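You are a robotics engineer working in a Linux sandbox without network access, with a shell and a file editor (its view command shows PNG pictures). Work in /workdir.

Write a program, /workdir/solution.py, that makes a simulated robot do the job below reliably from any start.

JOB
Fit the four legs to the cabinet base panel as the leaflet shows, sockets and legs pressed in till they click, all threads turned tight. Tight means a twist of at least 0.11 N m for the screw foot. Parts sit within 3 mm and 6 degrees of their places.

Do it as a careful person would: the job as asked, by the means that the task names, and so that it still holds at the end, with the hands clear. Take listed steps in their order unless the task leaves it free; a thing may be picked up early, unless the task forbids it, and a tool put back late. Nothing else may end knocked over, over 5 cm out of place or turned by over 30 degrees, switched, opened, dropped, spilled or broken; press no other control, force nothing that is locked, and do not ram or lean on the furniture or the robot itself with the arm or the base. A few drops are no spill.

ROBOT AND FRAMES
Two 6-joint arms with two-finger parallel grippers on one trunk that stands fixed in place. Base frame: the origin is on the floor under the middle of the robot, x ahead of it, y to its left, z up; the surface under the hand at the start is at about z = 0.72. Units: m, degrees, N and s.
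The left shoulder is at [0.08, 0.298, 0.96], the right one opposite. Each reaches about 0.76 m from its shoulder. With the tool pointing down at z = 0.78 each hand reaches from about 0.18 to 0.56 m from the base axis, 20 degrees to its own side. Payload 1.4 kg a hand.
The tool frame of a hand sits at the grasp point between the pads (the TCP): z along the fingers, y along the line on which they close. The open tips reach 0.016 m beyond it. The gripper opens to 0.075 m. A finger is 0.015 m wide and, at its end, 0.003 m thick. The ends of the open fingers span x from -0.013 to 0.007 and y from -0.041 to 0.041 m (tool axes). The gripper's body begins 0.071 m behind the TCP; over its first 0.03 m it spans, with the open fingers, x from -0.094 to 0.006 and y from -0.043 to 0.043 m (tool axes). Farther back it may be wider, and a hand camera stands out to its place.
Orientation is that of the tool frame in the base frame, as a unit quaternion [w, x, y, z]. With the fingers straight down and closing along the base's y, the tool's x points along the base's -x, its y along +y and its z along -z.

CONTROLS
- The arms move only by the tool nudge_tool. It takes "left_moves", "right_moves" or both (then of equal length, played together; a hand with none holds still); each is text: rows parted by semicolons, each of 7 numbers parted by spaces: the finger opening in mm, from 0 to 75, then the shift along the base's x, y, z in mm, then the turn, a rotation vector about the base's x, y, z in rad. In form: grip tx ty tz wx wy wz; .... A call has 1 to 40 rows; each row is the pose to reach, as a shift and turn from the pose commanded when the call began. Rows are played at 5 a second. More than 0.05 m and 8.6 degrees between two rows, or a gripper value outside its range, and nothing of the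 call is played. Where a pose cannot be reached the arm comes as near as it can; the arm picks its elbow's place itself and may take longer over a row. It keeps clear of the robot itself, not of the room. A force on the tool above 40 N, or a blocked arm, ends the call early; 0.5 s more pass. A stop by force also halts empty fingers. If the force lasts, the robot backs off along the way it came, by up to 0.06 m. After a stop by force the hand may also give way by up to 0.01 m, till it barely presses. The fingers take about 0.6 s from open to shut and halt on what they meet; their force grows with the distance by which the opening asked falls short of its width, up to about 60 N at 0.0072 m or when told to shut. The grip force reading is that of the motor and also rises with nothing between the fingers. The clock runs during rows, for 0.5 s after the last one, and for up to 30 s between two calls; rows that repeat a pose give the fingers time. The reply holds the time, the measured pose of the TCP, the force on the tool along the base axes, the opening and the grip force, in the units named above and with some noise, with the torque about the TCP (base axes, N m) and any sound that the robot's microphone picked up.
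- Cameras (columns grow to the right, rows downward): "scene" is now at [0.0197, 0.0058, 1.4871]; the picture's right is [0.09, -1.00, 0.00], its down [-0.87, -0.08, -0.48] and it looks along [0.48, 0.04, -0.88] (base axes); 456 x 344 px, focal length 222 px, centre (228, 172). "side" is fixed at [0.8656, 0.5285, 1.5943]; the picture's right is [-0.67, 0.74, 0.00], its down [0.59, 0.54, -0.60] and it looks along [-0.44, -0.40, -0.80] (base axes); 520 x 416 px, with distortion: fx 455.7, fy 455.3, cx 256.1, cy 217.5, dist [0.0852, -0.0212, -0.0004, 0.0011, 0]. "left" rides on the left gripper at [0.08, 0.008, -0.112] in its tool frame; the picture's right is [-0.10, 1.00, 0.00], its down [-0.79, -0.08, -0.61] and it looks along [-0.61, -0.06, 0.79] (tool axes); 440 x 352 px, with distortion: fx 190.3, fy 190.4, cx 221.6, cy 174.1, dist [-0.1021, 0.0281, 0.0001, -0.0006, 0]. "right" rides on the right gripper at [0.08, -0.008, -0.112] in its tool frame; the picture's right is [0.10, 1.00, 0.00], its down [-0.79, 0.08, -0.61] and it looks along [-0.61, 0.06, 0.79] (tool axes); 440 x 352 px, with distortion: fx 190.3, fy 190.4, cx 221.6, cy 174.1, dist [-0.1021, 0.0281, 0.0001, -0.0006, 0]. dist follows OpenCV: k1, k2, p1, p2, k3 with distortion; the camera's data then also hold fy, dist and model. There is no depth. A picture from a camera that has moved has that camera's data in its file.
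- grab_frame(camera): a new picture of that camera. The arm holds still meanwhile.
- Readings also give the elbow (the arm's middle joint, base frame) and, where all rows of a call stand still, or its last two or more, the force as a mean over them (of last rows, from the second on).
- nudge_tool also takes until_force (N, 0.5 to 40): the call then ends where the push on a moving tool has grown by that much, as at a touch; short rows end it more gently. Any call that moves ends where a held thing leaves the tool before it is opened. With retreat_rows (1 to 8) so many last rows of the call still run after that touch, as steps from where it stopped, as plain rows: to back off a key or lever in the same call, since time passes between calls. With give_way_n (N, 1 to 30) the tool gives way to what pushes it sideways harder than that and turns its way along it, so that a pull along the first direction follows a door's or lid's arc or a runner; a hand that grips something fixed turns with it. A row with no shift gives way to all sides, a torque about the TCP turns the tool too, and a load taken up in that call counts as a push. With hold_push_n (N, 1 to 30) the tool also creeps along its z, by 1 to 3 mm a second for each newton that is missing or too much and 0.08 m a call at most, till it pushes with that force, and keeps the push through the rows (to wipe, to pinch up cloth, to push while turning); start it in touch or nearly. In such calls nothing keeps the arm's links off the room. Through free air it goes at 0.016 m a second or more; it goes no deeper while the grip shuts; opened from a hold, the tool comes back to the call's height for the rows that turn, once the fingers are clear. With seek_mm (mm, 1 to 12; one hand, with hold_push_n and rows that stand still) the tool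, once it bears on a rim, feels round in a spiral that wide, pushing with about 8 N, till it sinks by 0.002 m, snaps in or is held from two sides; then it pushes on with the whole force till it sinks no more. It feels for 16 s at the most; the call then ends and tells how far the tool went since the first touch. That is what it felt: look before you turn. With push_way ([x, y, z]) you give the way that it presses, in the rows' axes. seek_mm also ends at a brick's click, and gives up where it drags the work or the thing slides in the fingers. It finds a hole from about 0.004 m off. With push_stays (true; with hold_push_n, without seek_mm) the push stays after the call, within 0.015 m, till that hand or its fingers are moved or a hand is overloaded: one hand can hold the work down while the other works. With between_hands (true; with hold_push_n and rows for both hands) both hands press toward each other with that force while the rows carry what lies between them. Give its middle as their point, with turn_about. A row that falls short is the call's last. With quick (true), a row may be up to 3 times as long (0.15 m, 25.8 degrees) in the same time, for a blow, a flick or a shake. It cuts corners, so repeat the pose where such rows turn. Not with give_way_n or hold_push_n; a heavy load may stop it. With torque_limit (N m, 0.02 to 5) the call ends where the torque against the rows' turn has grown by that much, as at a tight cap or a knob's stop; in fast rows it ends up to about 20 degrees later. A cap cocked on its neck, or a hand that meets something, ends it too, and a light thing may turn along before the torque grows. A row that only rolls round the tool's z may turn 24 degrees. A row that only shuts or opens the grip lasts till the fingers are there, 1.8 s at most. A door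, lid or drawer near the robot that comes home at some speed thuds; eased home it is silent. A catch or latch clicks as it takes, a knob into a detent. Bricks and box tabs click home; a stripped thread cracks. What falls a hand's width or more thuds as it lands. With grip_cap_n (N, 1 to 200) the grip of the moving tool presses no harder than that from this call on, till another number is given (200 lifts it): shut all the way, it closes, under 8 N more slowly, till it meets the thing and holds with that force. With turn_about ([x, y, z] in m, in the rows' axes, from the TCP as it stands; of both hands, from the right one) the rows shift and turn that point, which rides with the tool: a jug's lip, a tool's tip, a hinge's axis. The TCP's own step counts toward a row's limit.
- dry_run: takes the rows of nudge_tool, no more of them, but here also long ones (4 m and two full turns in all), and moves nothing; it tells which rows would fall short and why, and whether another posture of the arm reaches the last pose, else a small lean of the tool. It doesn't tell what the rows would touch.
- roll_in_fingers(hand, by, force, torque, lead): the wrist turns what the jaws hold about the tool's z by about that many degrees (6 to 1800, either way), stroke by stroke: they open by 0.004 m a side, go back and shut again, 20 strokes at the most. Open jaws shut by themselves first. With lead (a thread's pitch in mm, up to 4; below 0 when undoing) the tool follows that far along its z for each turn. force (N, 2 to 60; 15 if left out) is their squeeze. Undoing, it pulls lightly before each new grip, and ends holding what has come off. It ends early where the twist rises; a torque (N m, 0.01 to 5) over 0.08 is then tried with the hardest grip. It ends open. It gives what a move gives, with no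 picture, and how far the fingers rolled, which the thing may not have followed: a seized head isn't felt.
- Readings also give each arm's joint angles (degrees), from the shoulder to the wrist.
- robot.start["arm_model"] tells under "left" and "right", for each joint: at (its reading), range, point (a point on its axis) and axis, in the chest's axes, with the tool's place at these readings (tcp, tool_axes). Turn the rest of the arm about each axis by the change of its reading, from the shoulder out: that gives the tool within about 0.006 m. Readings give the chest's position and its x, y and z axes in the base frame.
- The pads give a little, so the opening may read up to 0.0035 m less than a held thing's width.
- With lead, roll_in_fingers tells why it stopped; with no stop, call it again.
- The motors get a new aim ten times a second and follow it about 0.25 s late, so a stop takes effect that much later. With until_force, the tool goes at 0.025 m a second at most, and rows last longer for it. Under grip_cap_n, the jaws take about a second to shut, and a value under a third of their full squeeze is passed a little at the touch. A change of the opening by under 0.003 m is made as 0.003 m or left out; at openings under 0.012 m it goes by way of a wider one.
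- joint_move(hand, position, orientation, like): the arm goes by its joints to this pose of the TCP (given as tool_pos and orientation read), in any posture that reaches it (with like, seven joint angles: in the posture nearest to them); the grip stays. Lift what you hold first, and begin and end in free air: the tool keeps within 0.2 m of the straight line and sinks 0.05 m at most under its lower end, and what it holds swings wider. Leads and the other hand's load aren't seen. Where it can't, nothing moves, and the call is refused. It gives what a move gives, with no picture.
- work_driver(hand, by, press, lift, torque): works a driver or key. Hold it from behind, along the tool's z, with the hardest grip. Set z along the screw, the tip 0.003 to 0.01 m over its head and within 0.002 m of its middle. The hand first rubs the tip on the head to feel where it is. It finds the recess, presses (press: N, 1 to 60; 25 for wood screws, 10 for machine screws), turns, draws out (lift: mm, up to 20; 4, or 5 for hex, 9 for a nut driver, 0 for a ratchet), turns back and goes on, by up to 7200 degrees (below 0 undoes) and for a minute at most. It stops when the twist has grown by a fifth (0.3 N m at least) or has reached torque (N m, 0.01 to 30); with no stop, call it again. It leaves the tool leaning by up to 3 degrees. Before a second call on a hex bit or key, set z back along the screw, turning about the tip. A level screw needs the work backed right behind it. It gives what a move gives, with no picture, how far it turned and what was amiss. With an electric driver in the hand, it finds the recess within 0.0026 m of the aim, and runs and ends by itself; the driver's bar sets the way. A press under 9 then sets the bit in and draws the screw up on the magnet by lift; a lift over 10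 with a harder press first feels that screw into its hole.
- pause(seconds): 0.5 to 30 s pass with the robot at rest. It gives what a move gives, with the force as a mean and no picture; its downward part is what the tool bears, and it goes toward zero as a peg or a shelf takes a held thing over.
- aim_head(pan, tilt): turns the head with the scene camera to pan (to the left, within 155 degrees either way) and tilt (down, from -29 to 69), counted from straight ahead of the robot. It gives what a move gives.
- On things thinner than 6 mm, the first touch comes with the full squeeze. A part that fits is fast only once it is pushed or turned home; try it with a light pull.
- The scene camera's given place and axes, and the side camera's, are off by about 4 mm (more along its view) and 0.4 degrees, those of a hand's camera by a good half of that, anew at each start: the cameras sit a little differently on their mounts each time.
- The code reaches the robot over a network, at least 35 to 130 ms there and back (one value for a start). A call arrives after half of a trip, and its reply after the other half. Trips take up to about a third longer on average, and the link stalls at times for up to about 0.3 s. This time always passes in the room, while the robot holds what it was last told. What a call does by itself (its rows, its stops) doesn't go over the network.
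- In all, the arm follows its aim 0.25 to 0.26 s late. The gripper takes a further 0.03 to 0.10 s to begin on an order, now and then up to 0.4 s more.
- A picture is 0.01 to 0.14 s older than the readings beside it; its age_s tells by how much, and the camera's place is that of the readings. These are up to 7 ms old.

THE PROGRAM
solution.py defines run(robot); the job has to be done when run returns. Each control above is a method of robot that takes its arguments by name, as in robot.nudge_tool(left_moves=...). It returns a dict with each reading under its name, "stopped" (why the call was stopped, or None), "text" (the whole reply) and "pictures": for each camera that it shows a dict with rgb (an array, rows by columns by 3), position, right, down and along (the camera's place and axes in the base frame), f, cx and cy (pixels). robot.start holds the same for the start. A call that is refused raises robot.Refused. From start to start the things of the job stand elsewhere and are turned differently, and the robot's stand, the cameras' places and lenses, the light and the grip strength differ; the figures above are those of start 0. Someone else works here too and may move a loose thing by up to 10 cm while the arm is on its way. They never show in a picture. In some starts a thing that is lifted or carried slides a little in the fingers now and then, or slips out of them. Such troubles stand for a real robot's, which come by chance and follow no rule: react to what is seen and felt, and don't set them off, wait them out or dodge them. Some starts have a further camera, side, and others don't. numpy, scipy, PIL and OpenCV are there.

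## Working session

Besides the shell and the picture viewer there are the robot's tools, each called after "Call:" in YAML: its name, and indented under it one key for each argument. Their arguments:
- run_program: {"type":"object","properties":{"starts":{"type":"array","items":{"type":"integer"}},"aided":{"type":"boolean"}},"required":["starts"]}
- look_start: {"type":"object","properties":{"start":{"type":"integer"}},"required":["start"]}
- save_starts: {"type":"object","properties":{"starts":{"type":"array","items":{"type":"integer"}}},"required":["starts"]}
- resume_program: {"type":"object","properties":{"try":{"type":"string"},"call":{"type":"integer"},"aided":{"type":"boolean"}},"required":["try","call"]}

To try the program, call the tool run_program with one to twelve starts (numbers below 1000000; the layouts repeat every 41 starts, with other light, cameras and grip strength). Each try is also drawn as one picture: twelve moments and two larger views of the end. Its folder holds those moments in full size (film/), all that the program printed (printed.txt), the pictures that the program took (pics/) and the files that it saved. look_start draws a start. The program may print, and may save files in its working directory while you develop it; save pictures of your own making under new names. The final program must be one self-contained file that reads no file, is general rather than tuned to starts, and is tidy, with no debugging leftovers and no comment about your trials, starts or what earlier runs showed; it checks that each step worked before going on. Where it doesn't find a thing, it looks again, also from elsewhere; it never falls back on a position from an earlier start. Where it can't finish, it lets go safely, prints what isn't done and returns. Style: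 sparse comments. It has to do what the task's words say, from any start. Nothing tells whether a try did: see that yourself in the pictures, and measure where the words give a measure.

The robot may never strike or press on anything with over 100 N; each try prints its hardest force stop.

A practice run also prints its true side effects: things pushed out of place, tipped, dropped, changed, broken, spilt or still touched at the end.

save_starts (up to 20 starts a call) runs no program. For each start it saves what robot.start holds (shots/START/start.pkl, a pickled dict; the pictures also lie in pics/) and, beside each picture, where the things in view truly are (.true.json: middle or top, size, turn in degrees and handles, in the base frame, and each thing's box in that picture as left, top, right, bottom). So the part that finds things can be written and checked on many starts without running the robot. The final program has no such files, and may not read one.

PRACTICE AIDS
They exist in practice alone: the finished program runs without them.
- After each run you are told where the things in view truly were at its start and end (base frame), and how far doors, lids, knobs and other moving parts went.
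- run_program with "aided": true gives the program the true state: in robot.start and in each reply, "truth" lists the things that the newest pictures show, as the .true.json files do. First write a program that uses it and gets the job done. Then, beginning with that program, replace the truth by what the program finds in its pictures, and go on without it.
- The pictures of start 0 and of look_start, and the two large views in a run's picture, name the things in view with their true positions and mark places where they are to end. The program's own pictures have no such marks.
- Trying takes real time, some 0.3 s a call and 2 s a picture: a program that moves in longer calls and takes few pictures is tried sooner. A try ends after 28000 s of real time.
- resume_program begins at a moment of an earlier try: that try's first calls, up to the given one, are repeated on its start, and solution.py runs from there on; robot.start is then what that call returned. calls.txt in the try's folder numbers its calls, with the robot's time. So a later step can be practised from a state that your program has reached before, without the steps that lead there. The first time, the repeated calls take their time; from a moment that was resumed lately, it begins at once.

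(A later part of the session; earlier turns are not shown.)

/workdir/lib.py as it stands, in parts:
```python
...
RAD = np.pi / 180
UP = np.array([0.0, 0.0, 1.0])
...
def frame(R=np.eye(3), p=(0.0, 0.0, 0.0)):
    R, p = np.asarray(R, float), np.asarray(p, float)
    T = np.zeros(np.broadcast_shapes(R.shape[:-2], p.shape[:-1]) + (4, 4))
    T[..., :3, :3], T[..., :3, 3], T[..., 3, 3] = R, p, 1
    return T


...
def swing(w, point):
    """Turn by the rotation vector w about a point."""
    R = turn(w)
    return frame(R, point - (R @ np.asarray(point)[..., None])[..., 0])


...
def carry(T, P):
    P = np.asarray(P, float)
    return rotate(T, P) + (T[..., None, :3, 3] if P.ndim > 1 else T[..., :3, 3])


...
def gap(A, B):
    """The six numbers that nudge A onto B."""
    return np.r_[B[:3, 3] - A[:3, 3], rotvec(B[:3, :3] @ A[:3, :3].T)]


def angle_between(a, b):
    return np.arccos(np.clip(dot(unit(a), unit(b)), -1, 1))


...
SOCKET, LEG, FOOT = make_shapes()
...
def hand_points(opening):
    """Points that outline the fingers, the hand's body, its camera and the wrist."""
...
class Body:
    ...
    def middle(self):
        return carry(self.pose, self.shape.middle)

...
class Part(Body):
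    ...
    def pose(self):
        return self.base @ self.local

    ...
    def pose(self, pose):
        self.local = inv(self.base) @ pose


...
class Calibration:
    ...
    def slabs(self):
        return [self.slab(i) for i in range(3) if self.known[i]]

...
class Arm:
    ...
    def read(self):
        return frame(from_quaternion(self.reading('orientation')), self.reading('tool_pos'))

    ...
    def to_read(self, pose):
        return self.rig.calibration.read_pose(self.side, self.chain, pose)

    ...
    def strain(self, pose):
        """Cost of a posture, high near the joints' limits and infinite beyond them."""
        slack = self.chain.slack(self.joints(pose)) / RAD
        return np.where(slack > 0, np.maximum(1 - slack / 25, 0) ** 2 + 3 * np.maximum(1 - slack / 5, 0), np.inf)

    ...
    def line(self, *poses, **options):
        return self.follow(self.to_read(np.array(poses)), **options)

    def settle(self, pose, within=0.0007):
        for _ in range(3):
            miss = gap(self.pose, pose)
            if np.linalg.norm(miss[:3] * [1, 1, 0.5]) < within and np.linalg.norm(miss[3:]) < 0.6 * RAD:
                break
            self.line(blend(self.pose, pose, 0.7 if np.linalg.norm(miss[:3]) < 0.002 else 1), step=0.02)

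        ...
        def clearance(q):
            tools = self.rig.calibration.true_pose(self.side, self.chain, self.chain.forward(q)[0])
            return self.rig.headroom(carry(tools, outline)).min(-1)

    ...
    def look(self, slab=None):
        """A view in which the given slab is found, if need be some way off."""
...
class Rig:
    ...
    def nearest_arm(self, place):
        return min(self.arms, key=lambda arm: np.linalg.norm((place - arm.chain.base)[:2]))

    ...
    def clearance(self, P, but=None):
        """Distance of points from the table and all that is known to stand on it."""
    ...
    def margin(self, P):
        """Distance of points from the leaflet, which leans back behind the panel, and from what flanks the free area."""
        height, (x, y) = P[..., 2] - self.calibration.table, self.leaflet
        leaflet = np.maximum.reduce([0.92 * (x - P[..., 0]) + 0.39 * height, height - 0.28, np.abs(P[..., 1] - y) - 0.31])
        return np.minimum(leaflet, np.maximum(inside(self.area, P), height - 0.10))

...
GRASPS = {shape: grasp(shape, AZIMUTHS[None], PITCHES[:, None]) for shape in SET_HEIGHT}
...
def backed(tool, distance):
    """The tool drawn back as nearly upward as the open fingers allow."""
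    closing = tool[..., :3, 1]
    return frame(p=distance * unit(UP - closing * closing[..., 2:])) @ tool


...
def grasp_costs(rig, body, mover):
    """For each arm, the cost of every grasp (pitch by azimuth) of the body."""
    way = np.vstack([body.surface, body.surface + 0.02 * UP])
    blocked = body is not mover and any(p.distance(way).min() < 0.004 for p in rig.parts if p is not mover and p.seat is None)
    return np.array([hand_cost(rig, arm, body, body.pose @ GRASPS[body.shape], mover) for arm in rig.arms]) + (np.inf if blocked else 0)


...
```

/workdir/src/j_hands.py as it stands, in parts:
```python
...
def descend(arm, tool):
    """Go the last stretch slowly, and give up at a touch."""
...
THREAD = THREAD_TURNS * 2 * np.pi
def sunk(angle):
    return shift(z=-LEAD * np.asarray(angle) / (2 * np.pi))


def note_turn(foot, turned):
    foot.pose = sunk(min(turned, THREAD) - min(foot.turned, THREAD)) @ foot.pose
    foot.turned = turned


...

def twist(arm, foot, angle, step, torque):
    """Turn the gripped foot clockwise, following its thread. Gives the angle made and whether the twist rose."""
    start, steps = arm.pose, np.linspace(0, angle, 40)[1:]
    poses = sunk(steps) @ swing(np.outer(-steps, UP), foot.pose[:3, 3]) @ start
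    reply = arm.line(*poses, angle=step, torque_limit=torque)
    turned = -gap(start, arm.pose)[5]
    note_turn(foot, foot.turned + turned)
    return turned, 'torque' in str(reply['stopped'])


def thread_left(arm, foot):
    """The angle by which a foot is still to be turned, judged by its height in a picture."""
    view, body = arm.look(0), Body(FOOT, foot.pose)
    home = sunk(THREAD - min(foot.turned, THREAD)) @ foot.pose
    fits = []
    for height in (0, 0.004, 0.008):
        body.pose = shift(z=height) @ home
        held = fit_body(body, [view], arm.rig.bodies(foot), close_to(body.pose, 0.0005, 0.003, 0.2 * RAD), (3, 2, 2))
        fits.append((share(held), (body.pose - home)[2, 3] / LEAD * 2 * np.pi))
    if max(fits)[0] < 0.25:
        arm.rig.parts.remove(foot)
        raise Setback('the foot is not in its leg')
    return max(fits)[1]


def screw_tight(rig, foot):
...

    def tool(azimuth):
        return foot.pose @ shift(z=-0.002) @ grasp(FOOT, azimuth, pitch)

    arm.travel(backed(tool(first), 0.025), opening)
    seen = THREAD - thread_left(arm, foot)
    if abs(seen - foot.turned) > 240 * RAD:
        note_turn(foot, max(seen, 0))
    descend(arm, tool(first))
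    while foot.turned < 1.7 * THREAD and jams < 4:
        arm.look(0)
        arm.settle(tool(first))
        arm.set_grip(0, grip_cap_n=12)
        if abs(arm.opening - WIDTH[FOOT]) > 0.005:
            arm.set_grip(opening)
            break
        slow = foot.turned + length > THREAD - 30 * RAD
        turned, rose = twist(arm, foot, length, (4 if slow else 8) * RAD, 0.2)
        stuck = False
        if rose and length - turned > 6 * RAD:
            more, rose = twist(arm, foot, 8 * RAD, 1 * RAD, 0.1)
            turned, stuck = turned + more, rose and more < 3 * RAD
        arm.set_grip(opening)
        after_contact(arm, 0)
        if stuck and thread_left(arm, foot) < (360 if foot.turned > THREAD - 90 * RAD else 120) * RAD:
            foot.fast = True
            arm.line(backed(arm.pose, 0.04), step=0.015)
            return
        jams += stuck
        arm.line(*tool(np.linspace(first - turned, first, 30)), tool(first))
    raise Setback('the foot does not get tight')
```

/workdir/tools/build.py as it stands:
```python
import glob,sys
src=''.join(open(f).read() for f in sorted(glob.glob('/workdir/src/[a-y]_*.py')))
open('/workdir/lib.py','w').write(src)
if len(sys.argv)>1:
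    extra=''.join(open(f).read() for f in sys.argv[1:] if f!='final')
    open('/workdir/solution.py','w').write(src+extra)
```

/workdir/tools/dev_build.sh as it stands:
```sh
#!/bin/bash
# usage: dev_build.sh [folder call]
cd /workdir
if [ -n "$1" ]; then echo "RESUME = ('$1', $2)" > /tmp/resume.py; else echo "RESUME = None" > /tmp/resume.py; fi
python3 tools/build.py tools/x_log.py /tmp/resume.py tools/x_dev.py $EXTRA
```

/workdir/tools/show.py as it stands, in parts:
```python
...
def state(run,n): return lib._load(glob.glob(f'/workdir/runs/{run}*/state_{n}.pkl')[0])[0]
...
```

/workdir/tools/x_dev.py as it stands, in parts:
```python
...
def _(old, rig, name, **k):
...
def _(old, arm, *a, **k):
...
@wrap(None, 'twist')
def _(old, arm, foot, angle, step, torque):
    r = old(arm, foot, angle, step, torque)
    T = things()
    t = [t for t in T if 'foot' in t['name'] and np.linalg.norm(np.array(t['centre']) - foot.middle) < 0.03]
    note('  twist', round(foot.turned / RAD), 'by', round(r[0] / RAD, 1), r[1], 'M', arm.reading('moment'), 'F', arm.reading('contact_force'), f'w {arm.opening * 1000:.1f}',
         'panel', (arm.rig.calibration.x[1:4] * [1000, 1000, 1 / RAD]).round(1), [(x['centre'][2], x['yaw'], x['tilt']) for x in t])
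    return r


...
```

```bash
cd /workdir && cat tools/cases.py; cat tools/brief.sh; grep -n -E "STROKE|twist|thread|state" runs/023_start152/dev.txt | tail -70 | cut -c1-220
```

```text
from replay import *
import re,copy
def cases(run):
    log=Fake(run).log; rig0=state(run,0); out=[]
    lines=open(f'/workdir/runs/{run}/dev.txt').read().split('\n'); prev=0; area=None
    states=sorted(int(re.findall(r'state_(\d+)',f)[0]) for f in glob.glob(f'/workdir/runs/{run}/state_*.pkl'))
    area=state(run,states[1]).area if len(states)>1 else None
    for l in lines:
        w=l.split()
        if len(w)<3 or w[2] in('look','!'): continue
        n=int(w[0])
        if w[2]=='inspect':
            calls=[i for i in range(prev+1,n+1) if log[i][0]=='grab_frame' and log[i][1]['camera']!='scene'][-3:]
            place=np.array(eval(re.findall(r'\[.*?\]',l)[0]))
            out.append((run,calls,place,area))
        prev=n
    return out
_r={}
def setup(case):
    run,calls,place,area=case
    if run not in _r: _r[run]=(state(run,0),Fake(run).log)
    rig,log=_r[run]; V=[view(run,n) for n in calls]; bodies=V[0][2]; cal=rig.calibration=Calibration(.72); rig.area=area
    cal.x[0]=bodies[0].pose[2,3]-PANEL.length
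    for i in range(3): T=bodies[i].pose; cal.x[1+3*i:4+3*i]=[T[0,3],T[1,3],np.arctan2(T[1,0],T[0,0])]; cal.known[i]=True
    rig.leaflet=cal.slab(0).surface[:,0].max()+.015,cal.slab(0).middle[1]
    rig.parts=[Part(b.shape,b.pose,cal) for b in bodies[3:]]
    for p in rig.parts:
        L=carry(inv(cal.slab(0).pose),p.pose[:3,3]); d=np.linalg.norm((PANEL.seats-L)[:,:2],axis=1)
        if d.min()<.003 and abs(L[2]-SET_HEIGHT[p.shape])<.012: p.seat=int(d.argmin())
    T={}
    for i in calls:
        for t in log[i][2].get('truth',[]): T[t['name'],tuple(t['centre'])]=t
    panel=[t for o in log[calls[-1]::-1] if isinstance(o[2],dict) for t in o[2].get('truth',[]) if 'panel' in t['name']][0]
    off=cal.slab(0).middle-panel['centre']
    true=[(KIND[t['name']],np.array(t['centre'])+off,t) for t in T.values() if t['name'] in KIND]
    true=[x for x in true if np.linalg.norm(x[1]-place)<.075 and all(np.linalg.norm(p.middle-x[1])>.012 for p in rig.parts)]
    return rig,[v[1] for v in V],place,true
def evaluate(case):
    rig,views,place,true=setup(case); others=rig.bodies()
    dark,odd=Scan(views[0],rig).spots()
    place=next((spot for _,spot in dark+odd if np.linalg.norm(spot-place)<0.04),place)
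    t0=time.process_time(); body=recognise(rig,views[:2],place); first=body
    if body and len(views)>2: body=likeliest(rig,tell_ends(body,views,others) if body.shape is LEG else [body],views)
    txt=f"{case[0][-7:]} {case[1]} true {[x[0].name for x in true]} "
    if body:
        d=[(body.middle-x[1])*1000 for x in true if x[0] is body.shape]; d=min(d,key=np.linalg.norm) if d else None
        ok=d is not None and np.linalg.norm(d)<8
        txt+=f"{'ok' if ok else 'WRONG'} {body.shape.name} {d.round(1) if d is not None else body.middle} ax {body.axis} sh {[round(share(support(body,[v],others)),2) .item() for v in views]}"+(f" bead {bead_marks(body,views):.2f}" if body.shape is LEG else '')
    else: txt+=('MISSED' if true else 'none')+(' (first only)' if first else '')
    return txt+f' {time.process_time()-t0:.0f}s'
if __name__=='__main__':
    from multiprocessing import Pool
    C=[c for pat in sys.argv[1].split(',') for run in sorted(glob.glob('/workdir/runs/'+pat)) for c in cases(os.path.basename(run))]
    keep=[]; seen={}
    for c in C:
        k=(c[0],*np.round(c[2][:2]/.03)); seen[k]=seen.get(k,0)+1
        if seen[k]<=int(sys.argv[2]) and len(c[1])>1: keep.append(c)
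    R=Pool(2).map(evaluate,keep)
    print(len(R),'cases;',sum(' none' in r for r in R),'none;',sum(' ok ' in r for r in R),'ok')
    for r in R:
        if ' none' not in r and (len(sys.argv)<4 or ' ok ' not in r): print(r)
    for name in ('socket','leg','foot'):
        print(name,'least shares',sorted(min(eval(re.findall(r'sh (\[.*?\])',r)[0])) for r in R if ' ok '+name in r)[:8])
    print('bead',sorted(re.findall(r'bead (\S+)',r)[0] for r in R if ' ok leg' in r)[:8],'time',np.mean([float(r.split()[-1][:-1]) for r in R]))
#!/bin/bash
# brief.sh run [max lines]
grep -E "inspect|PLAN|SETBACK|places|END|passed its limit|thud" /workdir/runs/$1/dev.txt | sed -E 's/ cpu [0-9.]+//; s/None None/-/; s/Setback//' | cut -c1-150 | head -${2:-70}
69:280 428s -- state 280 real 520
81:326 495s -- state 326 real 600
93:373 567s -- state 373 real 688
106:424 645s -- state 424 real 780
114:464 709s -- state 464 real 852
118:471 724s -- state 471 real 863
121:485 752s -- state 485 real 891
135:531 814s -- state 531 real 974
143:572 874s -- state 572 real 1050
144:572 874s STROKE right [ 45. 410.  75.]
145:578 889s   thread left 1009 0.66
146:594 914s   twist 74 by 74.1 False M [0.02 0.01 0.08] F [-4.5 -4.9  0.2] w 46.0 panel [539.7 -95.   89.8] [(0.834, -55.0, 0)]
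147:609 938s   twist 148 by 74.3 False M [-0.04 -0.06  0.05] F [-3.6 -3.1 -0.4] w 46.6 panel [540.1 -94.9  89.9] [(0.833, -130.0, 0)]
148:623 962s   twist 223 by 74.4 False M [-0.05  0.    0.04] F [-3.  -3.8 -0.3] w 45.8 panel [540.3 -94.8  89.9] [(0.833, 157.0, 0)]
149:639 988s   twist 297 by 74.4 False M [ 0.03 -0.04  0.07] F [-5.4 -4.8  0.2] w 46.6 panel [540.4 -94.8  90. ] [(0.832, 83.0, 0)]
150:652 1011s   twist 372 by 74.3 False M [-0.09  0.1   0.04] F [3.5 3.2 1.1] w 45.6 panel [540.6 -94.8  90. ] [(0.831, 10.0, 0)]
151:666 1034s   twist 446 by 74.5 False M [-0.04  0.07  0.08] F [-5.5 -4.4  1.5] w 46.7 panel [540.7 -94.7  90. ] [(0.831, -64.0, 0)]
152:680 1057s   twist 521 by 74.5 False M [-0.05 -0.06  0.06] F [-5.6 -4.4  0.4] w 45.6 panel [540.9 -94.5  90.1] [(0.83, -139.0, 0)]
153:690 1075s   twist 595 by 74.3 False M [-0.01 -0.08  0.01] F [-4.8 -4.6 -0.3] w 46.7 panel [540.9 -94.4  90. ] [(0.829, 148.0, 0)]
154:703 1098s   twist 669 by 74.5 False M [ 0.04 -0.07  0.04] F [-4.3 -5.4  0.6] w 45.8 panel [540.7 -94.6  90. ] [(0.829, 73.0, 0)]
155:714 1117s   twist 743 by 74.1 False M [0.06 0.01 0.07] F [-4.7 -4.1  0.5] w 46.6 panel [540.8 -94.5  90.1] [(0.828, 0.0, 0)]
156:728 1141s   twist 818 by 74.4 False M [-0.02  0.05  0.08] F [-0.4 -1.4 -0.1] w 46.1 panel [540.9 -94.4  90.1] [(0.828, -75.0, 0)]
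157:741 1163s   twist 892 by 74.5 False M [ 0.03 -0.12  0.02] F [-10.6  -8.6  -0.3] w 46.6 panel [540.9 -94.4  90.2] [(0.827, -149.0, 0)]
158:754 1184s   twist 967 by 74.4 False M [-0.02 -0.03  0.04] F [-5.1 -4.8 -0.3] w 46.1 panel [540.8 -94.3  90.2] [(0.826, 136.0, 0)]
159:763 1202s   twist 1041 by 74.5 False M [ 0.03 -0.02  0.05] F [-5.4 -4.8  0.6] w 46.4 panel [540.8 -94.2  90.3] [(0.826, 62.0, 0)]
161:776 1226s   twist 1086 by 44.4 True M [ 0.01 -0.02 -0.06] F [-1.3  0.  -0.1] w 46.4 panel [540.6 -94.4  90.3] [(0.825, 19.0, 0)]
163:778 1229s   twist 1086 by 0.3 True M [0.01 0.07 0.07] F [3.  1.3 1.5] w 46.4 panel [540.6 -94.4  90.3] [(0.825, 19.0, 0)]
164:781 1231s   thread left -124 0.20
165:783 1234s -- state 783 real 1408
173:821 1284s -- state 821 real 1478
174:821 1284s STROKE right [ 30. 445. 135.]
175:824 1289s   thread left 1006 0.69
177:837 1311s   twist 135 by 135.0 False M [-0.08 -0.09  0.04] F [ 5.7  0.3 -1.8] w 46.6 panel [542.1 -95.3  90.4] [(0.833, 126.0, 0)]
178:849 1334s   twist 270 by 134.9 False M [-0.03  0.18  0.06] F [-3.  -3.4 -2.1] w 45.8 panel [544.3 -97.6  90.3] [(0.832, -12.0, 0)]
179:866 1364s   twist 405 by 135.0 False M [-0.04 -0.21  0.01] F [-5.9 -4.7 -4.6] w 46.6 panel [ 547.1 -103.5   89.9] [(0.831, -147.0, 0)]
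180:883 1394s   twist 540 by 135.4 False M [-0.03 -0.03  0.03] F [-4.9 -4.4 -3. ] w 46.6 panel [ 548.1 -108.9   89.5] [(0.83, 85.0, 0)]
181:903 1430s   twist 675 by 134.9 False M [-0.03  0.    0.07] F [-4.8 -2.7 -2. ] w 45.6 panel [ 549.2 -114.3   89.1] [(0.829, -47.0, 0)]
182:920 1461s   twist 811 by 135.6 False M [-0.01 -0.18  0.07] F [-7.4 -3.6 -1.9] w 46.6 panel [ 550.7 -118.6   89.3] [(0.828, 177.0, 0)]
183:935 1490s   twist 945 by 134.2 False M [-0.13  0.22  0.09] F [-2.5 -2.1 -1.9] w 46.8 panel [ 553.1 -124.7   88.8] [(0.827, 57.0, 0)]
184:952 1524s   twist 1080 by 134.9 False M [-0.11  0.04  0.11] F [-2.9 -2.1 -2.3] w 45.7 panel [ 557.5 -128.6   89.4] [(0.826, -75.0, 0)]
187:970 1554s   twist 1108 by 28.0 True M [ 0.03 -0.11 -0.03] F [-3.8  1.4 -1.3] w 46.6 panel [ 560.6 -133.2   88.7] [(0.825, -101.0, 0)]
189:972 1556s   twist 1108 by 0.2 True M [ 0.06 -0.09  0.04] F [-4.1  0.3 -2.4] w 46.6 panel [ 560.6 -133.2   88.7] [(0.825, -101.0, 0)]
190:975 1558s   thread left -75 0.66
191:978 1562s -- state 978 real 1819
199:1015 1614s -- state 1015 real 1880
200:1015 1614s STROKE right [ 25. 210. 150.]
201:1023 1631s   thread left 1061 0.81
202:1036 1652s   twist 150 by 150.3 False M [ 0.14 -0.02  0.06] F [-4.5 -5.5 -2.1] w 46.6 panel [ 557.3 -134.5   89.2] [(0.833, 108.0, 0)]
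203:1047 1675s   twist 300 by 149.4 False M [-0.17  0.2   0.03] F [-1.5 -3.5 -0.8] w 46.6 panel [ 557.3 -134.8   89.1] [(0.832, -42.0, 0)]
204:1063 1703s   twist 449 by 149.6 False M [-0.1   0.22  0.06] F [4.6 3.5 3.6] w 46.6 panel [ 557.4 -135.1   89.1] [(0.831, 168.0, 0)]
205:1075 1728s   twist 599 by 149.6 False M [-0.03  0.02  0.05] F [-4.3 -4.5  0. ] w 46.6 panel [ 557.5 -134.9   89.1] [(0.83, 19.0, 0)]
206:1092 1758s   twist 749 by 149.9 False M [0.01 0.07 0.03] F [1.2 0.  0.2] w 46.7 panel [ 557.5 -135.1   89.1] [(0.828, -131.0, 0)]
207:1107 1785s   twist 899 by 150.1 False M [-0.03  0.15  0.02] F [ 5.5  4.1 -0.7] w 46.7 panel [ 557.  -135.1   89.2] [(0.827, 79.0, 0)]
208:1122 1813s   twist 1049 by 149.7 False M [0.04 0.03 0.05] F [-3.4 -4.6  0.2] w 46.6 panel [ 557.  -135.4   89.2] [(0.826, -71.0, 0)]
210:1137 1843s   twist 1119 by 70.5 True M [ 0.    0.1  -0.02] F [3.1 1.9 0.3] w 46.6 panel [ 556.9 -135.4   89.2] [(0.825, -141.0, 0)]
212:1139 1845s   twist 1119 by 0.1 True M [0.04 0.03 0.07] F [ 1.2 -0.5  0. ] w 46.6 panel [ 556.9 -135.4   89.2] [(0.825, -141.0, 0)]
213:1142 1847s   thread left -49 0.69
214:1146 1852s -- state 1146 real 2122
223:1182 1898s -- state 1182 real 2175
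224:1182 1898s STROKE right [  0. 370. 160.]
225:1185 1905s   thread left 986 0.85
226:1202 1928s   twist 160 by 159.7 False M [ 0.02 -0.05  0.04] F [ 0.4 -0.8  1.7] w 45.8 panel [ 555.2 -133.9   89.4] [(0.833, -102.0, 0)]
227:1217 1952s   twist 320 by 160.1 False M [-0.09  0.23  0.05] F [ 4.3 -0.8  0.7] w 46.1 panel [ 554.8 -134.2   89.4] [(0.832, 99.0, 0)]
228:1230 1974s   twist 480 by 160.2 False M [0.03 0.31 0.09] F [ 4.5 -2.   2.2] w 46.7 panel [ 554.7 -134.2   89.4] [(0.83, -62.0, 0)]
229:1244 1997s   twist 640 by 159.8 False M [0.   0.37 0.1 ] F [ 5.9 -0.8  1.3] w 45.7 panel [ 554.4 -134.5   89.4] [(0.829, 137.0, 0)]
230:1259 2021s   twist 800 by 160.2 False M [-0.08  0.03 -0.03] F [ 0.6 -0.3 -0.4] w 46.3 panel [ 554.4 -134.5   89.5] [(0.828, -23.0, 0)]
231:1272 2043s   twist 960 by 160.0 False M [-0.08  0.26  0.03] F [4.2 0.1 1. ] w 46.6 panel [ 554.5 -134.6   89.4] [(0.826, 177.0, 0)]
233:1284 2068s   twist 1079 by 118.6 True M [ 0.03 -0.26 -0.01] F [-4.8 -0.1 -0.9] w 45.8 panel [ 554.6 -134.6   89.3] [(0.825, 60.0, 0)]
235:1286 2070s   twist 1079 by 0.2 True M [ 0.   -0.07 -0.01] F [0.  0.3 1.2] w 45.8 panel [ 554.6 -134.6   89.3] [(0.825, 60.0, 0)]
236:1289 2072s   thread left -19 0.83
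```

```bash
cd /workdir && python3 - <<'E'
p='src/j_hands.py'; s=open(p).read()
old=s[s.index("def twist(arm"):s.index("def thread_left")]
new='''def twist(arm, foot, angle, step, torque, drift=0.0):
    """Turn the gripped foot clockwise, following its thread. Gives the angle made and whether the twist rose."""
    start, steps = arm.pose, np.linspace(0, angle, 40)[1:]
    poses = frame(p=steps[:, None] * drift * np.ones(3)) @ sunk(steps) @ swing(np.outer(-steps, UP), foot.pose[:3, 3]) @ start
    reply = arm.line(*poses, angle=step, torque_limit=torque)
    turned = -gap(start, arm.pose)[5]
    note_turn(foot, foot.turned + turned)
    return turned, 'torque' in str(reply['stopped'])


'''
new=new.replace("drift=0.0","drift=0 * UP").replace("steps[:, None] * drift * np.ones(3)","np.outer(steps, drift)")
s=s.replace(old,new)
s=s.replace('''    descend(arm, tool(first))
    while foot.turned < 1.7 * THREAD and jams < 4:
        arm.look(0)
        arm.settle(tool(first))
''','''    descend(arm, tool(first))
    arm.look(0)
    home = arm.to_read(tool(first))
    while foot.turned < 1.7 * THREAD and jams < 4:
        # The hand's circle is not quite true and may drag the loose panel, so each stroke aims back at where it lay.
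        drift = np.clip(gap(arm.to_read(tool(first)), home)[:3], -0.007, 0.007) * [1, 1, 0] / length
        arm.settle(tool(first))
''')
s=s.replace("(4 if slow else 8) * RAD, 0.2)","(4 if slow else 8) * RAD, 0.2, drift)")
s=s.replace('''        arm.line(*tool(np.linspace(first - turned, first, 30)), tool(first))
''','''        way_back = np.linspace(turned, 0, 30)
        arm.line(*frame(p=np.outer(way_back, drift)) @ tool(first - way_back))
        arm.look(0)
''')
open(p,'w').write(s)
p='tools/x_dev.py'; s=open(p).read()
s=s.replace("def _(old, arm, foot, angle, step, torque):\n    r = old(arm, foot, angle, step, torque)","def _(old, arm, foot, angle, step, torque, *a):\n    r = old(arm, foot, angle, step, torque, *a)")
s=s.replace("[(x['centre'][2], x['yaw'], x['tilt']) for x in t])","[(x['centre'], x['yaw'], x['tilt']) for x in t], [(d * angle * 1000).round(1) for d in a])")
open(p,'w').write(s)
E
sed -n '/^def screw_tight/,$p' src/j_hands.py; tools/dev_build.sh 023_start152 821; grep -n -E "SETBACK|PLAN|state|inspect" runs/023_start162/dev.txt | cut -c1-200 | head -60
```

```text
def screw_tight(rig, foot):
    """Turn the foot stroke by stroke till it is down and withstands a second, slow twist."""
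    arm, pitch, first, length = best_stroke(rig, foot)
    opening, jams = WIDTH[FOOT] + SPARE + 0.003, 0

    def tool(azimuth):
        return foot.pose @ shift(z=-0.002) @ grasp(FOOT, azimuth, pitch)

    arm.travel(backed(tool(first), 0.025), opening)
    seen = THREAD - thread_left(arm, foot)
    if abs(seen - foot.turned) > 240 * RAD:
        note_turn(foot, max(seen, 0))
    descend(arm, tool(first))
    arm.look(0)
    home = arm.to_read(tool(first))
    while foot.turned < 1.7 * THREAD and jams < 4:
        # The hand's circle is not quite true and may drag the loose panel, so each stroke aims back at where it lay.
        drift = np.clip(gap(arm.to_read(tool(first)), home)[:3], -0.007, 0.007) * [1, 1, 0] / length
        arm.settle(tool(first))
        arm.set_grip(0, grip_cap_n=12)
        if abs(arm.opening - WIDTH[FOOT]) > 0.005:
            arm.set_grip(opening)
            break
        slow = foot.turned + length > THREAD - 30 * RAD
        turned, rose = twist(arm, foot, length, (4 if slow else 8) * RAD, 0.2, drift)
        stuck = False
        if rose and length - turned > 6 * RAD:
            more, rose = twist(arm, foot, 8 * RAD, 1 * RAD, 0.1)
            turned, stuck = turned + more, rose and more < 3 * RAD
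        arm.set_grip(opening)
        after_contact(arm, 0)
        if stuck and thread_left(arm, foot) < (360 if foot.turned > THREAD - 90 * RAD else 120) * RAD:
            foot.fast = True
            arm.line(backed(arm.pose, 0.04), step=0.015)
            return
        jams += stuck
        way_back = np.linspace(turned, 0, 30)
        arm.line(*frame(p=np.outer(way_back, drift)) @ tool(first - way_back))
        arm.look(0)
    raise Setback('the foot does not get tight')
1:0 0s -- state 0 real 0
5:29 48s inspect [0.414, -0.291, 0.743] socket[0.416, -0.294, 0.744]/18 0.81 TRUE[ 0.  -0.9 -0.8] tilt 18 est 17.7
6:38 71s inspect [0.383, 0.193, 0.743] socket[0.378, 0.189, 0.74]/0 0.81 TRUE[-0.7  0.7 -0.1] tilt 0 est 0.0
8:44 89s inspect [0.593, 0.11, 0.743] socket[0.585, 0.11, 0.755]/14 0.77 TRUE[-0.3  0.3 -0.2] tilt 14 est 14.1
9:53 117s inspect [0.632, 0.348, 0.743] leg[0.659, 0.357, 0.736]/90 0.89 TRUE[-0.2  1.   0.6] tilt 90 est 90.0
10:53 117s -- state 53 real 164
11:53 117s PLAN left socket[0.585, 0.11, 0.755]/14 -> 2 socket[0.598, 0.032, 0.748]/0 cost 1.58 pitch 35 tool tilts [25, 35] cpu 4.0
22:98 177s -- state 98 real 246
23:98 177s PLAN right socket[0.553, -0.354, 0.756]/0 -> 0 socket[0.6, -0.229, 0.748]/0 cost 1.19 pitch 25 tool tilts [25, 25] cpu 2.7
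35:149 243s -- state 149 real 318
36:149 243s PLAN left socket[0.378, 0.189, 0.74]/0 -> 3 socket[0.475, 0.032, 0.748]/0 cost 0.03 pitch 0 tool tilts [0, 0] cpu 1.7
47:198 306s -- state 198 real 390
48:198 306s PLAN right socket[0.416, -0.294, 0.745]/18 -> 1 socket[0.476, -0.229, 0.748]/0 cost 0.16 pitch 0 tool tilts [18, 0] cpu 0.6
59:241 364s -- state 241 real 448
60:241 364s PLAN right leg[0.554, -0.53, 0.768]/0 -> 0 leg[0.6, -0.228, 0.786]/0 cost 0.90 pitch 30 tool tilts [30, 30] cpu 3.7
71:284 417s -- state 284 real 509
72:284 417s PLAN left leg[0.471, 0.334, 0.768]/0 -> 3 leg[0.476, 0.031, 0.786]/0 cost 0.14 pitch -5 tool tilts [5, 5] cpu 2.3
83:329 475s -- state 329 real 582
84:329 475s PLAN right leg[0.475, -0.532, 0.768]/0 -> 1 leg[0.476, -0.229, 0.786]/0 cost 0.22 pitch 15 tool tilts [15, 15] cpu 1.0
96:380 538s -- state 380 real 661
97:380 538s SETBACK Setback('no leg can be brought to its place')
98:382 542s -- state 382 real 663
100:395 568s inspect [0.633, 0.347, 0.743] leg[0.659, 0.357, 0.736]/90 0.85 TRUE[-1.3  0.4  1. ] tilt 90 est 90.0
101:395 568s -- state 395 real 688
102:395 568s SETBACK Setback('no leg can be brought to its place')
103:398 576s -- state 398 real 692
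105:411 602s inspect [0.633, 0.347, 0.743] leg[0.658, 0.357, 0.737]/90 0.85 TRUE[-0.9  0.6  0.1] tilt 90 est 90.0
106:411 602s -- state 411 real 719
107:411 602s PLAN left leg[0.658, 0.357, 0.737]/90 -> None leg[0.32, 0.1, 0.737]/90 cost 15.34 pitch -90 tool tilts [20, 0] cpu 6.6
113:466 692s inspect [0.32, 0.1, 0.743] leg[0.322, 0.099, 0.737]/90 0.71 TRUE[-0.7 -0.3 -0.2] tilt 90 est 90.0
114:466 692s -- state 466 real 814
115:466 692s PLAN left leg[0.322, 0.099, 0.737]/90 -> 2 leg[0.599, 0.032, 0.786]/0 cost 2.13 pitch 55 tool tilts [35, 55] cpu 0.3
126:511 749s -- state 511 real 893
127:511 749s PLAN left foot[0.551, 0.247, 0.745]/0 -> 2 foot[0.599, 0.032, 0.835]/0 cost 2.17 pitch 40 tool tilts [40, 40] cpu 3.4
135:557 802s -- state 557 real 965
156:746 1109s -- state 746 real 1253
157:746 1109s PLAN right foot[0.553, -0.442, 0.745]/0 -> 0 foot[0.6, -0.231, 0.835]/0 cost 1.60 pitch 30 tool tilts [30, 30] cpu 2.3
164:782 1157s -- state 782 real 1303
182:944 1397s -- state 944 real 1593
183:944 1397s PLAN left foot[0.472, 0.246, 0.745]/0 -> 3 foot[0.479, 0.031, 0.835]/0 cost 0.76 pitch -10 tool tilts [10, 10] cpu 1.3
190:982 1450s -- state 982 real 1661
204:1097 1654s -- state 1097 real 1886
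205:1097 1654s PLAN right foot[0.474, -0.443, 0.745]/0 -> 1 foot[0.477, -0.23, 0.835]/0 cost 0.55 pitch 10 tool tilts [10, 10] cpu 0.5
212:1137 1704s -- state 1137 real 1936
```

Call:
resume_program:
  try: "runs/023_start152"
  call: 821
  aided: true

```text
start 152: the program ran to its end; ended at 2054 s after 447 calls; force stops 0; side effects: none; picture: runs/026_start152/film.png
truly, at the start (base frame, m): cabinet base panel middle [0.54, -0.1, 0.729], turned -90.0 degrees; leg socket middle [0.425, 0.103, 0.743], turned -31.0 degrees; leg socket middle [0.555, 0.157, 0.756], turned 0.0 degrees; leg socket middle [0.555, -0.357, 0.756], turned -180.0 degrees; leg socket middle [0.455, -0.284, 0.746], turned 83.0 degrees; cabinet leg middle [0.475, 0.333, 0.767], turned 0.0 degrees; cabinet leg middle [0.555, 0.333, 0.767], turned 0.0 degrees; cabinet leg middle [0.468, -0.639, 0.736], turned 0.0 degrees; cabinet leg middle [0.475, -0.533, 0.767], turned -180.0 degrees; screw foot middle [0.475, 0.245, 0.744], turned 0.0 degrees; screw foot middle [0.555, 0.245, 0.744], turned 0.0 degrees; screw foot middle [0.378, -0.556, 0.737], turned -98.0 degrees; screw foot middle [0.475, -0.445, 0.744], turned -180.0 degrees; pine parts board middle [0.515, 0.245, 0.733], turned 0.0 degrees; brown parts board middle [0.515, -0.445, 0.733], turned -180.0 degrees
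truly, at the end (base frame, m): cabinet base panel middle [0.542, -0.113, 0.729], turned -91.0 degrees; leg socket middle [0.608, 0.015, 0.747], turned 89.0 degrees; leg socket middle [0.484, 0.018, 0.747], turned -91.0 degrees; leg socket middle [0.601, -0.244, 0.747], turned -91.0 degrees; leg socket middle [0.477, -0.242, 0.747], turned -92.0 degrees; cabinet leg middle [0.484, 0.018, 0.786], turned 118.0 degrees; cabinet leg middle [0.608, 0.015, 0.786], turned -21.0 degrees; cabinet leg middle [0.601, -0.244, 0.786], turned 171.0 degrees; cabinet leg middle [0.477, -0.242, 0.786], turned 88.0 degrees; screw foot middle [0.484, 0.018, 0.825], turned 179.0 degrees; screw foot middle [0.608, 0.015, 0.825], turned 17.0 degrees; screw foot middle [0.601, -0.244, 0.825], turned -102.0 degrees; screw foot middle [0.477, -0.242, 0.825], turned -111.0 degrees; blue lead middle [0.305, 0.793, 0.735]
All sockets and legs have clicked and all feet are tight.
```

```bash
cd /workdir && grep -E "STROKE|twist|thread|SETBACK|look" runs/026_start152/dev.txt | cut -c1-230; cat tools/t41.py
```

```text
821 1284s STROKE right [ 30. 445. 135.]
824 1289s   thread left 1009 0.69
833 1300s   look 0:0.78/352 1:0.46/11
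838 1312s   twist 135 by 135.2 False M [-0.03 -0.23  0.02] F [-9.5 -4.1 -6.4] w 46.6 panel [542.  -95.1  90.4] [([0.604, -0.232, 0.833], 125.0, 0)] [array([0., 0., 0.])]
853 1340s   twist 270 by 135.3 False M [-0.06 -0.1   0.06] F [-6.8 -3.4 -4.1] w 46.1 panel [544.5 -96.7  90.4] [([0.605, -0.236, 0.832], -11.0, 0)] [array([-1.4,  2.5,  0. ])]
870 1370s   twist 406 by 135.3 False M [-0.04 -0.12  0.02] F [-2.4 -3.9 -5.5] w 46.6 panel [ 544.5 -100.5   90.6] [([0.602, -0.239, 0.831], -146.0, 0)] [array([-2.1,  7. ,  0. ])]
884 1396s   twist 541 by 135.6 False M [-0.16 -0.18  0.01] F [-11.8  -5.1  -1. ] w 46.6 panel [ 543.6 -103.2   89.9] [([0.605, -0.239, 0.83], 90.0, 0)] [array([0.6, 7. , 0. ])]
901 1426s   twist 677 by 135.4 False M [-0.05 -0.18 -0.01] F [-6.9 -5.6 -3.8] w 45.7 panel [ 545.5 -103.6   90. ] [([0.604, -0.243, 0.829], -44.0, 0)] [array([-1.3,  7. ,  0. ])]
914 1451s   twist 812 by 135.3 False M [-0.04 -0.21  0.04] F [-9.8 -4.7 -0.4] w 45.6 panel [ 544.6 -106.7   89.7] [([0.604, -0.243, 0.828], -166.0, 0)] [array([-0.,  7.,  0.])]
927 1475s   twist 947 by 135.0 False M [-0.03 -0.12  0.01] F [-5.5 -5.3 -4.6] w 46.6 panel [ 544.6 -108.2   89.7] [([0.602, -0.245, 0.827], 59.0, 0)] [array([0.1, 7. , 0. ])]
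940 1503s   twist 1082 by 134.7 False M [ 0.04 -0.05  0.06] F [-5.9 -4.7 -0.2] w 45.6 panel [ 544.4 -109.1   89.2] [([0.602, -0.245, 0.826], -76.0, 0)] [array([2.3, 7. , 0. ])]
951 1524s   twist 1108 by 26.4 True M [ 0.02 -0.14 -0.03] F [-4.2  0.   0.4] w 46.6 panel [ 544.6 -109.3   89.1] [([0.602, -0.245, 0.825], -101.0, 0)] [array([2.2, 7. , 0. ])]
953 1526s   twist 1108 by 0.1 True M [ 0.09 -0.11  0.04] F [-3.1 -0.8  0. ] w 46.6 panel [ 544.6 -109.3   89.1] [([0.602, -0.245, 0.825], -101.0, 0)] []
956 1528s   thread left -74 0.67
996 1590s STROKE right [ 30. 295. 150.]
1004 1607s   thread left 1055 0.81
1030 1647s   twist 149 by 149.5 False M [-0.02 -0.01  0.06] F [-3.3 -4.4 -0.6] w 46.4 panel [ 542.2 -107.4   89.2] [([0.485, 0.019, 0.833], 30.0, 0)] [array([0., 0., 0.])]
1048 1679s   twist 299 by 149.3 False M [-0.08 -0.04  0.02] F [-2.  -3.9 -2.8] w 46.4 panel [ 543.5 -106.4   88.6] [([0.487, 0.019, 0.832], -119.0, 0)] [array([-2.5, -1.4,  0. ])]
1067 1713s   twist 449 by 149.9 False M [-0.03 -0.09  0.03] F [-2.2 -5.1 -2. ] w 46.1 panel [ 544.6 -105.7   88.3] [([0.488, 0.02, 0.831], 92.0, 0)] [array([-3.7, -2.4,  0. ])]
1082 1741s   twist 599 by 149.8 False M [-0.03 -0.01  0.03] F [-2.2 -5.9 -3.6] w 46.0 panel [ 545.1 -105.7   88.2] [([0.484, 0.018, 0.829], -56.0, 0)] [array([-4.9, -2.1,  0. ])]
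1100 1772s   twist 748 by 149.6 False M [ 0.02 -0.02  0.04] F [ 1.  -0.7 -1.9] w 46.0 panel [ 543.4 -106.5   89. ] [([0.486, 0.019, 0.828], 155.0, 0)] [array([-1.6, -0.6,  0. ])]
1112 1797s   twist 898 by 149.9 False M [-0.17  0.11  0.  ] F [3.4 2.1 0.2] w 45.8 panel [ 543.9 -106.2   88.6] [([0.487, 0.02, 0.827], 7.0, 0)] [array([-2.7, -1.4,  0. ])]
1128 1827s   twist 1048 by 149.9 False M [ 0.   -0.02 -0.01] F [-3.3 -6.  -2.6] w 45.6 panel [ 544.8 -105.6   88.3] [([0.483, 0.018, 0.826], -143.0, 0)] [array([-3.8, -2.4,  0. ])]
1140 1851s   twist 1087 by 39.4 True M [ 0.06 -0.08 -0.05] F [-3.2 -1.7 -1.8] w 45.6 panel [ 543.1 -106.6   89. ] [([0.484, 0.018, 0.825], 179.0, 0)] [array([-1.4, -0.5,  0. ])]
1142 1853s   twist 1088 by 0.4 True M [ 0.09 -0.04 -0.02] F [-3.  -1.9 -1.9] w 45.6 panel [ 543.1 -106.6   89. ] [([0.484, 0.018, 0.825], 179.0, 0)] []
1145 1855s   thread left -46 0.71
1157 1872s   look 0:0.83/159 1:0.48/12 2:0.91/88
1176 1896s STROKE right [  0. 185. 160.]
1179 1899s   thread left 998 0.87
1186 1912s   twist 160 by 160.0 False M [-0.12  0.38  0.04] F [5.8 0.5 0.7] w 46.6 panel [ 541.2 -107.1   88.9] [([0.477, -0.242, 0.833], 89.0, 0)] [array([0., 0., 0.])]
1197 1932s   twist 320 by 159.6 False M [-0.09  0.09  0.07] F [ 2.4  0.4 -0.3] w 45.5 panel [ 540.1 -107.1   89.1] [([0.477, -0.242, 0.832], -71.0, 0)] [array([ 0.1, -1.7,  0. ])]
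1208 1952s   twist 480 by 160.1 False M [-0.07  0.18  0.04] F [-0.1 -0.3  0.8] w 46.6 panel [ 539.9 -107.    89.1] [([0.477, -0.242, 0.83], 129.0, 0)] [array([ 0.1, -1.4,  0. ])]
1224 1976s   twist 640 by 159.8 False M [ 0.01 -0.06  0.03] F [-2.7 -0.1 -0.2] w 46.6 panel [ 539.8 -106.9   89.1] [([0.477, -0.242, 0.829], -31.0, 0)] [array([-0.1, -1.8,  0. ])]
1236 1997s   twist 799 by 159.6 False M [-0.12  0.03  0.03] F [ 3.8 -0.3  0. ] w 45.6 panel [ 539.7 -107.    89.1] [([0.477, -0.242, 0.828], 170.0, 0)] [array([ 0.1, -1.3,  0. ])]
1250 2020s   twist 959 by 160.0 False M [-0.1   0.29  0.02] F [ 3.4  0.6 -0.9] w 46.6 panel [ 539.7 -107.    89.1] [([0.477, -0.242, 0.826], 10.0, 0)] [array([ 0.1, -1.3,  0. ])]
1259 2042s   twist 1081 by 121.7 True M [-0.06 -0.07 -0.09] F [-3.   0.2  0. ] w 46.6 panel [ 539.8 -107.    89. ] [([0.477, -0.242, 0.825], -110.0, 0)] [array([ 0.3, -1.3,  0. ])]
1261 2045s   twist 1081 by 0.4 True M [-0.02  0.1   0.  ] F [ 1.  -0.2  0.4] w 46.6 panel [ 539.8 -107.    89. ] [([0.477, -0.242, 0.825], -111.0, 0)] []
1264 2047s   thread left -26 0.86
from cases import *
rig=state('020_start161',196); cal=rig.calibration
leg=[p for p in rig.parts if p.shape is LEG and p.seat is None][0]
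print(rig.area,[ (s.middle.round(3),np.arctan2(s.pose[1,0],s.pose[0,0])/RAD) for s in cal.slabs()]); print(leg.middle,leg.axis)
arm=rig.arms[1]; tools=leg.pose@GRASPS[LEG]
tilt=angle_between(tools[...,:3,2],-UP); st=arm.strain(tools); ok=(tilt<62*RAD)&np.isfinite(st); print(ok.sum())
for i in np.unique(np.argwhere(ok)[:,0]):
    out=[]
    for j in np.flatnonzero(ok[i]):
        P=carry(tools[i,j],hand_points(.045)); out.append((round(rig.clearance(P,leg).min()*1000,1),round(rig.margin(P).min()*1000),round(tilt[i,j]/RAD),round(st[i,j],1),round(float(arm.strain(backed(tools[i,j],.045))),1)))
    print(round(PITCHES[i]/RAD),[float(x) for x in max(out)],end=' | ')
c=grasp_costs(rig,leg,leg); print(c.min(),np.isfinite(c).sum())
```

```bash
cd /workdir && sed -i 's/-0.007, 0.007) \* \[1, 1, 0\] \/ length/-0.01, 0.01) * [1, 1, 0] \/ length/' src/j_hands.py && python3 tools/build.py && cd tools && cat > t48.py <<'E'
from cases import *
rig=state(sys.argv[1],int(sys.argv[2])); cal=rig.calibration
leg=[p for p in rig.parts if p.shape is LEG and p.seat is None][0]
print(rig.leaflet,[ (s.middle.round(3),round(np.arctan2(s.pose[1,0],s.pose[0,0])/RAD)) for s in cal.slabs()]); print(leg.middle,leg.axis)
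arm=rig.nearest_arm(leg.middle); tools=leg.pose@GRASPS[LEG]
tilt=angle_between(tools[...,:3,2],-UP); st=arm.strain(tools); ok=(tilt<62*RAD)&np.isfinite(st); print(ok.sum())
for i in np.unique(np.argwhere(ok)[:,0]):
    out=[]
    for j in np.flatnonzero(ok[i]):
        P=carry(tools[i,j],hand_points(.045)); out.append((round(rig.clearance(P,leg).min()*1000,1),round(rig.margin(P).min()*1000),round(tilt[i,j]/RAD),round(st[i,j],1),round(float(arm.strain(backed(tools[i,j],.045))),1),j))
    print(i,[float(x) for x in max(out)],end=' | ')
c=grasp_costs(rig,leg,leg); print(c.min(),np.isfinite(c).sum())
E
python3 t48.py 023_start162 380; python3 show.py 023_start162 48,53 0 500; cat show.py
```

```text
(np.float64(0.6602787546440464), np.float64(-0.09562463961985979)) [(array([ 0.54, -0.1 ,  0.73]), 90), (array([0.51, 0.25, 0.73]), 0), (array([ 0.51, -0.44,  0.73]), -180)]
[0.66 0.36 0.74] [ 0.17 -0.99 -0.  ]
260
8 [-30.7, -5.0, 58.0, 3.1, 0.0, 32.0] | 9 [-23.3, 0.0, 55.0, 0.2, 0.0, 32.0] | 10 [-8.7, 4.0, 45.0, 1.3, 0.0, 31.0] | 11 [-7.3, 10.0, 42.0, 0.3, 0.0, 31.0] | 12 [-7.3, 22.0, 39.0, 0.1, 0.0, 31.0] | 13 [-4.1, 32.0, 29.0, 2.8, 0.2, 30.0] | 14 [-4.0, 46.0, 25.0, 0.5, 0.1, 30.0] | 15 [-3.7, 60.0, 23.0, 0.3, 0.0, 30.0] | 16 [-3.4, 56.0, 21.0, 0.2, 0.0, 30.0] | 17 [-3.1, 48.0, 21.0, 0.2, 0.0, 30.0] | 18 [-3.6, 39.0, 21.0, 0.2, 0.0, 30.0] | 19 [-4.1, 30.0, 23.0, 0.2, 0.1, 30.0] | 20 [-4.4, 21.0, 25.0, 0.3, 0.1, 30.0] | 21 [-4.7, 11.0, 29.0, 0.4, 0.2, 30.0] | 22 [-5.0, 1.0, 32.0, 1.3, 0.3, 30.0] | 23 [-8.2, -1.0, 42.0, 0.4, 0.4, 31.0] | 24 [-10.6, -6.0, 52.0, 0.5, 0.5, 32.0] | 25 [-12.9, -13.0, 61.0, 0.6, 1.1, 33.0] | 26 [-28.1, -28.0, 58.0, 3.9, inf, 32.0] | 45 [-28.5, -7.0, 61.0, 3.0, 0.0, 15.0] | 46 [-22.3, -5.0, 59.0, 0.2, 0.0, 15.0] | 47 [-9.8, -4.0, 49.0, 0.4, 0.0, 14.0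] | 48 [-9.8, 7.0, 47.0, 0.0, 0.0, 14.0] | 49 [-7.3, 12.0, 36.0, 0.4, 0.0, 13.0] | 50 [-7.1, 21.0, 34.0, 0.1, 0.0, 13.0] | 51 [-6.9, 31.0, 32.0, 0.0, 0.0, 13.0] | 52 [-3.4, 40.0, 21.0, 1.8, 0.2, 12.0] | 53 [-3.1, 50.0, 21.0, 0.5, 0.1, 12.0] | 54 [-3.6, 58.0, 21.0, 0.3, 0.0, 12.0] | 55 [-4.1, 66.0, 23.0, 0.2, 0.0, 12.0] | 56 [-4.4, 61.0, 25.0, 0.2, 0.0, 12.0] | 57 [-4.7, 47.0, 29.0, 0.2, 0.0, 12.0] | 58 [-5.0, 34.0, 32.0, 0.3, 0.0, 12.0] | 59 [-5.1, 22.0, 36.0, 0.4, 0.1, 12.0] | 60 [-5.1, 16.0, 40.0, 0.6, 0.1, 12.0] | 61 [-5.1, 10.0, 44.0, 3.6, 0.3, 12.0] | 62 [-8.0, 7.0, 53.0, 0.2, 0.2, 13.0] | 63 [-7.8, 4.0, 57.0, 0.4, 0.4, 13.0] | 64 [-19.0, 2.0, 60.0, 1.1, 0.6, 13.0] | 72 [-8.7, 60.0, 45.0, 0.2, 0.0, 31.0] | 73 [-4.2, 72.0, 32.0, 2.0, 0.2, 30.0] | 74 [-4.0, 65.0, 25.0, 0.3, 0.0, 30.0] | 75 [-3.4, 51.0, 21.0, 0.2, 0.0, 30.0] | 76 [-3.6, 35.0, 21.0, 0.2, 0.1, 30.0] | 77 [-4.4, 18.0, 25.0, 0.4, 0.2, 30.0] | 78 [-5.0, 0.0, 32.0, 3.2, 0.3, 30.0] | 79 [-10.6, -7.0, 52.0, 0.5, 0.6, 32.0] | 80 [-9.8, -5.0, 49.0, 0.5, 0.0, 14.0] | 81 [-7.3, 3.0, 36.0, 0.6, 0.0, 13.0] | 82 [-6.9, 14.0, 32.0, 0.1, 0.0, 13.0] | 83 [-3.1, 22.0, 21.0, 2.0, 0.2, 12.0] | 84 [-4.1, 34.0, 23.0, 0.4, 0.1, 12.0] | 85 [-4.7, 46.0, 29.0, 0.2, 0.0, 12.0] | 86 [-5.1, 62.0, 36.0, 0.2, 0.0, 12.0] | 87 [-8.7, -4.0, 45.0, 2.8, 0.1, 31.0] | 88 [-7.3, 10.0, 39.0, 0.1, 0.0, 31.0] | 89 [-4.0, 26.0, 25.0, 0.9, 0.2, 30.0] | 90 [-3.4, 48.0, 21.0, 0.3, 0.0, 30.0] | 91 [-3.6, 58.0, 21.0, 0.2, 0.0, 30.0] | 92 [-4.4, 45.0, 25.0, 0.2, 0.0, 30.0] | 93 [-5.0, 31.0, 32.0, 0.3, 0.1, 30.0] | 94 [-5.1, 9.0, 40.0, 1.3, 0.2, 30.0] | 95 [-7.3, 24.0, 42.0, 0.7, 0.0, 13.0] | 96 [-7.3, 48.0, 36.0, 0.1, 0.0, 13.0] | 97 [-3.7, 51.0, 23.0, 1.0, 0.2, 12.0] | 98 [-3.1, 69.0, 21.0, 0.3, 0.0, 12.0] | 99 [-4.1, 52.0, 23.0, 0.2, 0.0, 12.0] | 100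 [-4.7, 31.0, 29.0, 0.2, 0.0, 12.0] | 101 [-5.1, 14.0, 36.0, 0.4, 0.1, 12.0] | inf 0
import sys
sys.path.insert(0,'/workdir/tools')
import dev, lib
from dev import *
exec(open('/workdir/tools/x_log.py').read(), vars(lib))
def view(run,n): return lib._load(glob.glob(f'/workdir/runs/{run}*/view_{int(n):03d}.pkl')[0])
def state(run,n): return lib._load(glob.glob(f'/workdir/runs/{run}*/state_{n}.pkl')[0])[0]
if __name__=='__main__':
    half=float(sys.argv[3]) if len(sys.argv)>3 else .06
    size=int(sys.argv[4]) if len(sys.argv)>4 else 300
    ims=[]
    for n in sys.argv[2].split(','):
        label,v,bodies=view(sys.argv[1],n)
        if half==0 or label in('look','overview'):
            c=carry(v.pose,[0,0,1]); ims.append(crop(v,bodies,c,220/v.focal[0],size,label=f'{n} {label}'))
        else: ims.append(crop(v,bodies,bodies[0].middle,half,size,label=f'{n} {label}'))
    sheet(ims,min(len(ims),1560//size))Traceback (most recent call last):
  File "/workdir/tools/show.py", line 13, in <module>
    label,v,bodies=view(sys.argv[1],n)
                   ~~~~^^^^^^^^^^^^^^^
  File "/workdir/tools/show.py", line 6, in view
    def view(run,n): return lib._load(glob.glob(f'/workdir/runs/{run}*/view_{int(n):03d}.pkl')[0])
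                                      ~~~~~~~~~~~~~~~~~~~~~~~~~~~~~~~~~~~~~~~~~~~~~~~~~~~~~~~~^^^
IndexError: list index out of range
```

```bash
cd /workdir/tools && ls ../runs/023_start162/view_0[45]* ; python3 show.py 023_start162 53 0 700; sed -n 107,114p ../runs/023_start162/dev.txt | cut -c1-200
```

```text
../runs/023_start162/view_041.pkl
../runs/023_start162/view_044.pkl
../runs/023_start162/view_047.pkl
../runs/023_start162/view_050.pkl
../runs/023_start162/view_053.pkl
../runs/023_start162/view_056.pkl
411 602s PLAN left leg[0.658, 0.357, 0.737]/90 -> None leg[0.32, 0.1, 0.737]/90 cost 15.34 pitch -90 tool tilts [20, 0] cpu 6.6
416 620s   confirm True 0.79/115 [-0.1  0.7 -0.7 -1.1 -0.2 -0.8] TRUE[-1.3 -0.2  1.6] tilt 90 est 88.9
429 636s   confirm True 0.78/113 [ 0.  -0.4 -0.6 -0.2 -0.  -0.5] TRUE[-1.7  0.3  2.3] tilt 90 est 88.7
443 653s   in hand True 0.76/76 [-1.3  1.  -0.6 -0.   0.3  1. ] w 30.9 1:0.98/35 TRUE[-2.2  0.2  0.2] tilt 92 est 90.7
449 664s   in hand True 0.70/75 [-0.  -0.3 -0.   0.  -0.  -0. ] w 30.9 0:0.87/156 1:0.74/28 2:0.95/42 TRUE[-0.2 -1.8  1.4] tilt 91 est 90.0
453 670s   push 2  [ 1.  -0.5  4.1] -> [ 1.2 -0.5 -0.8 -0.1 -0.3 -0.2] F [-0.2 -0.1  1.8]
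466 692s inspect [0.32, 0.1, 0.743] leg[0.322, 0.099, 0.737]/90 0.71 TRUE[-0.7 -0.3 -0.2] tilt 90 est 90.0
466 692s -- state 466 real 814
```

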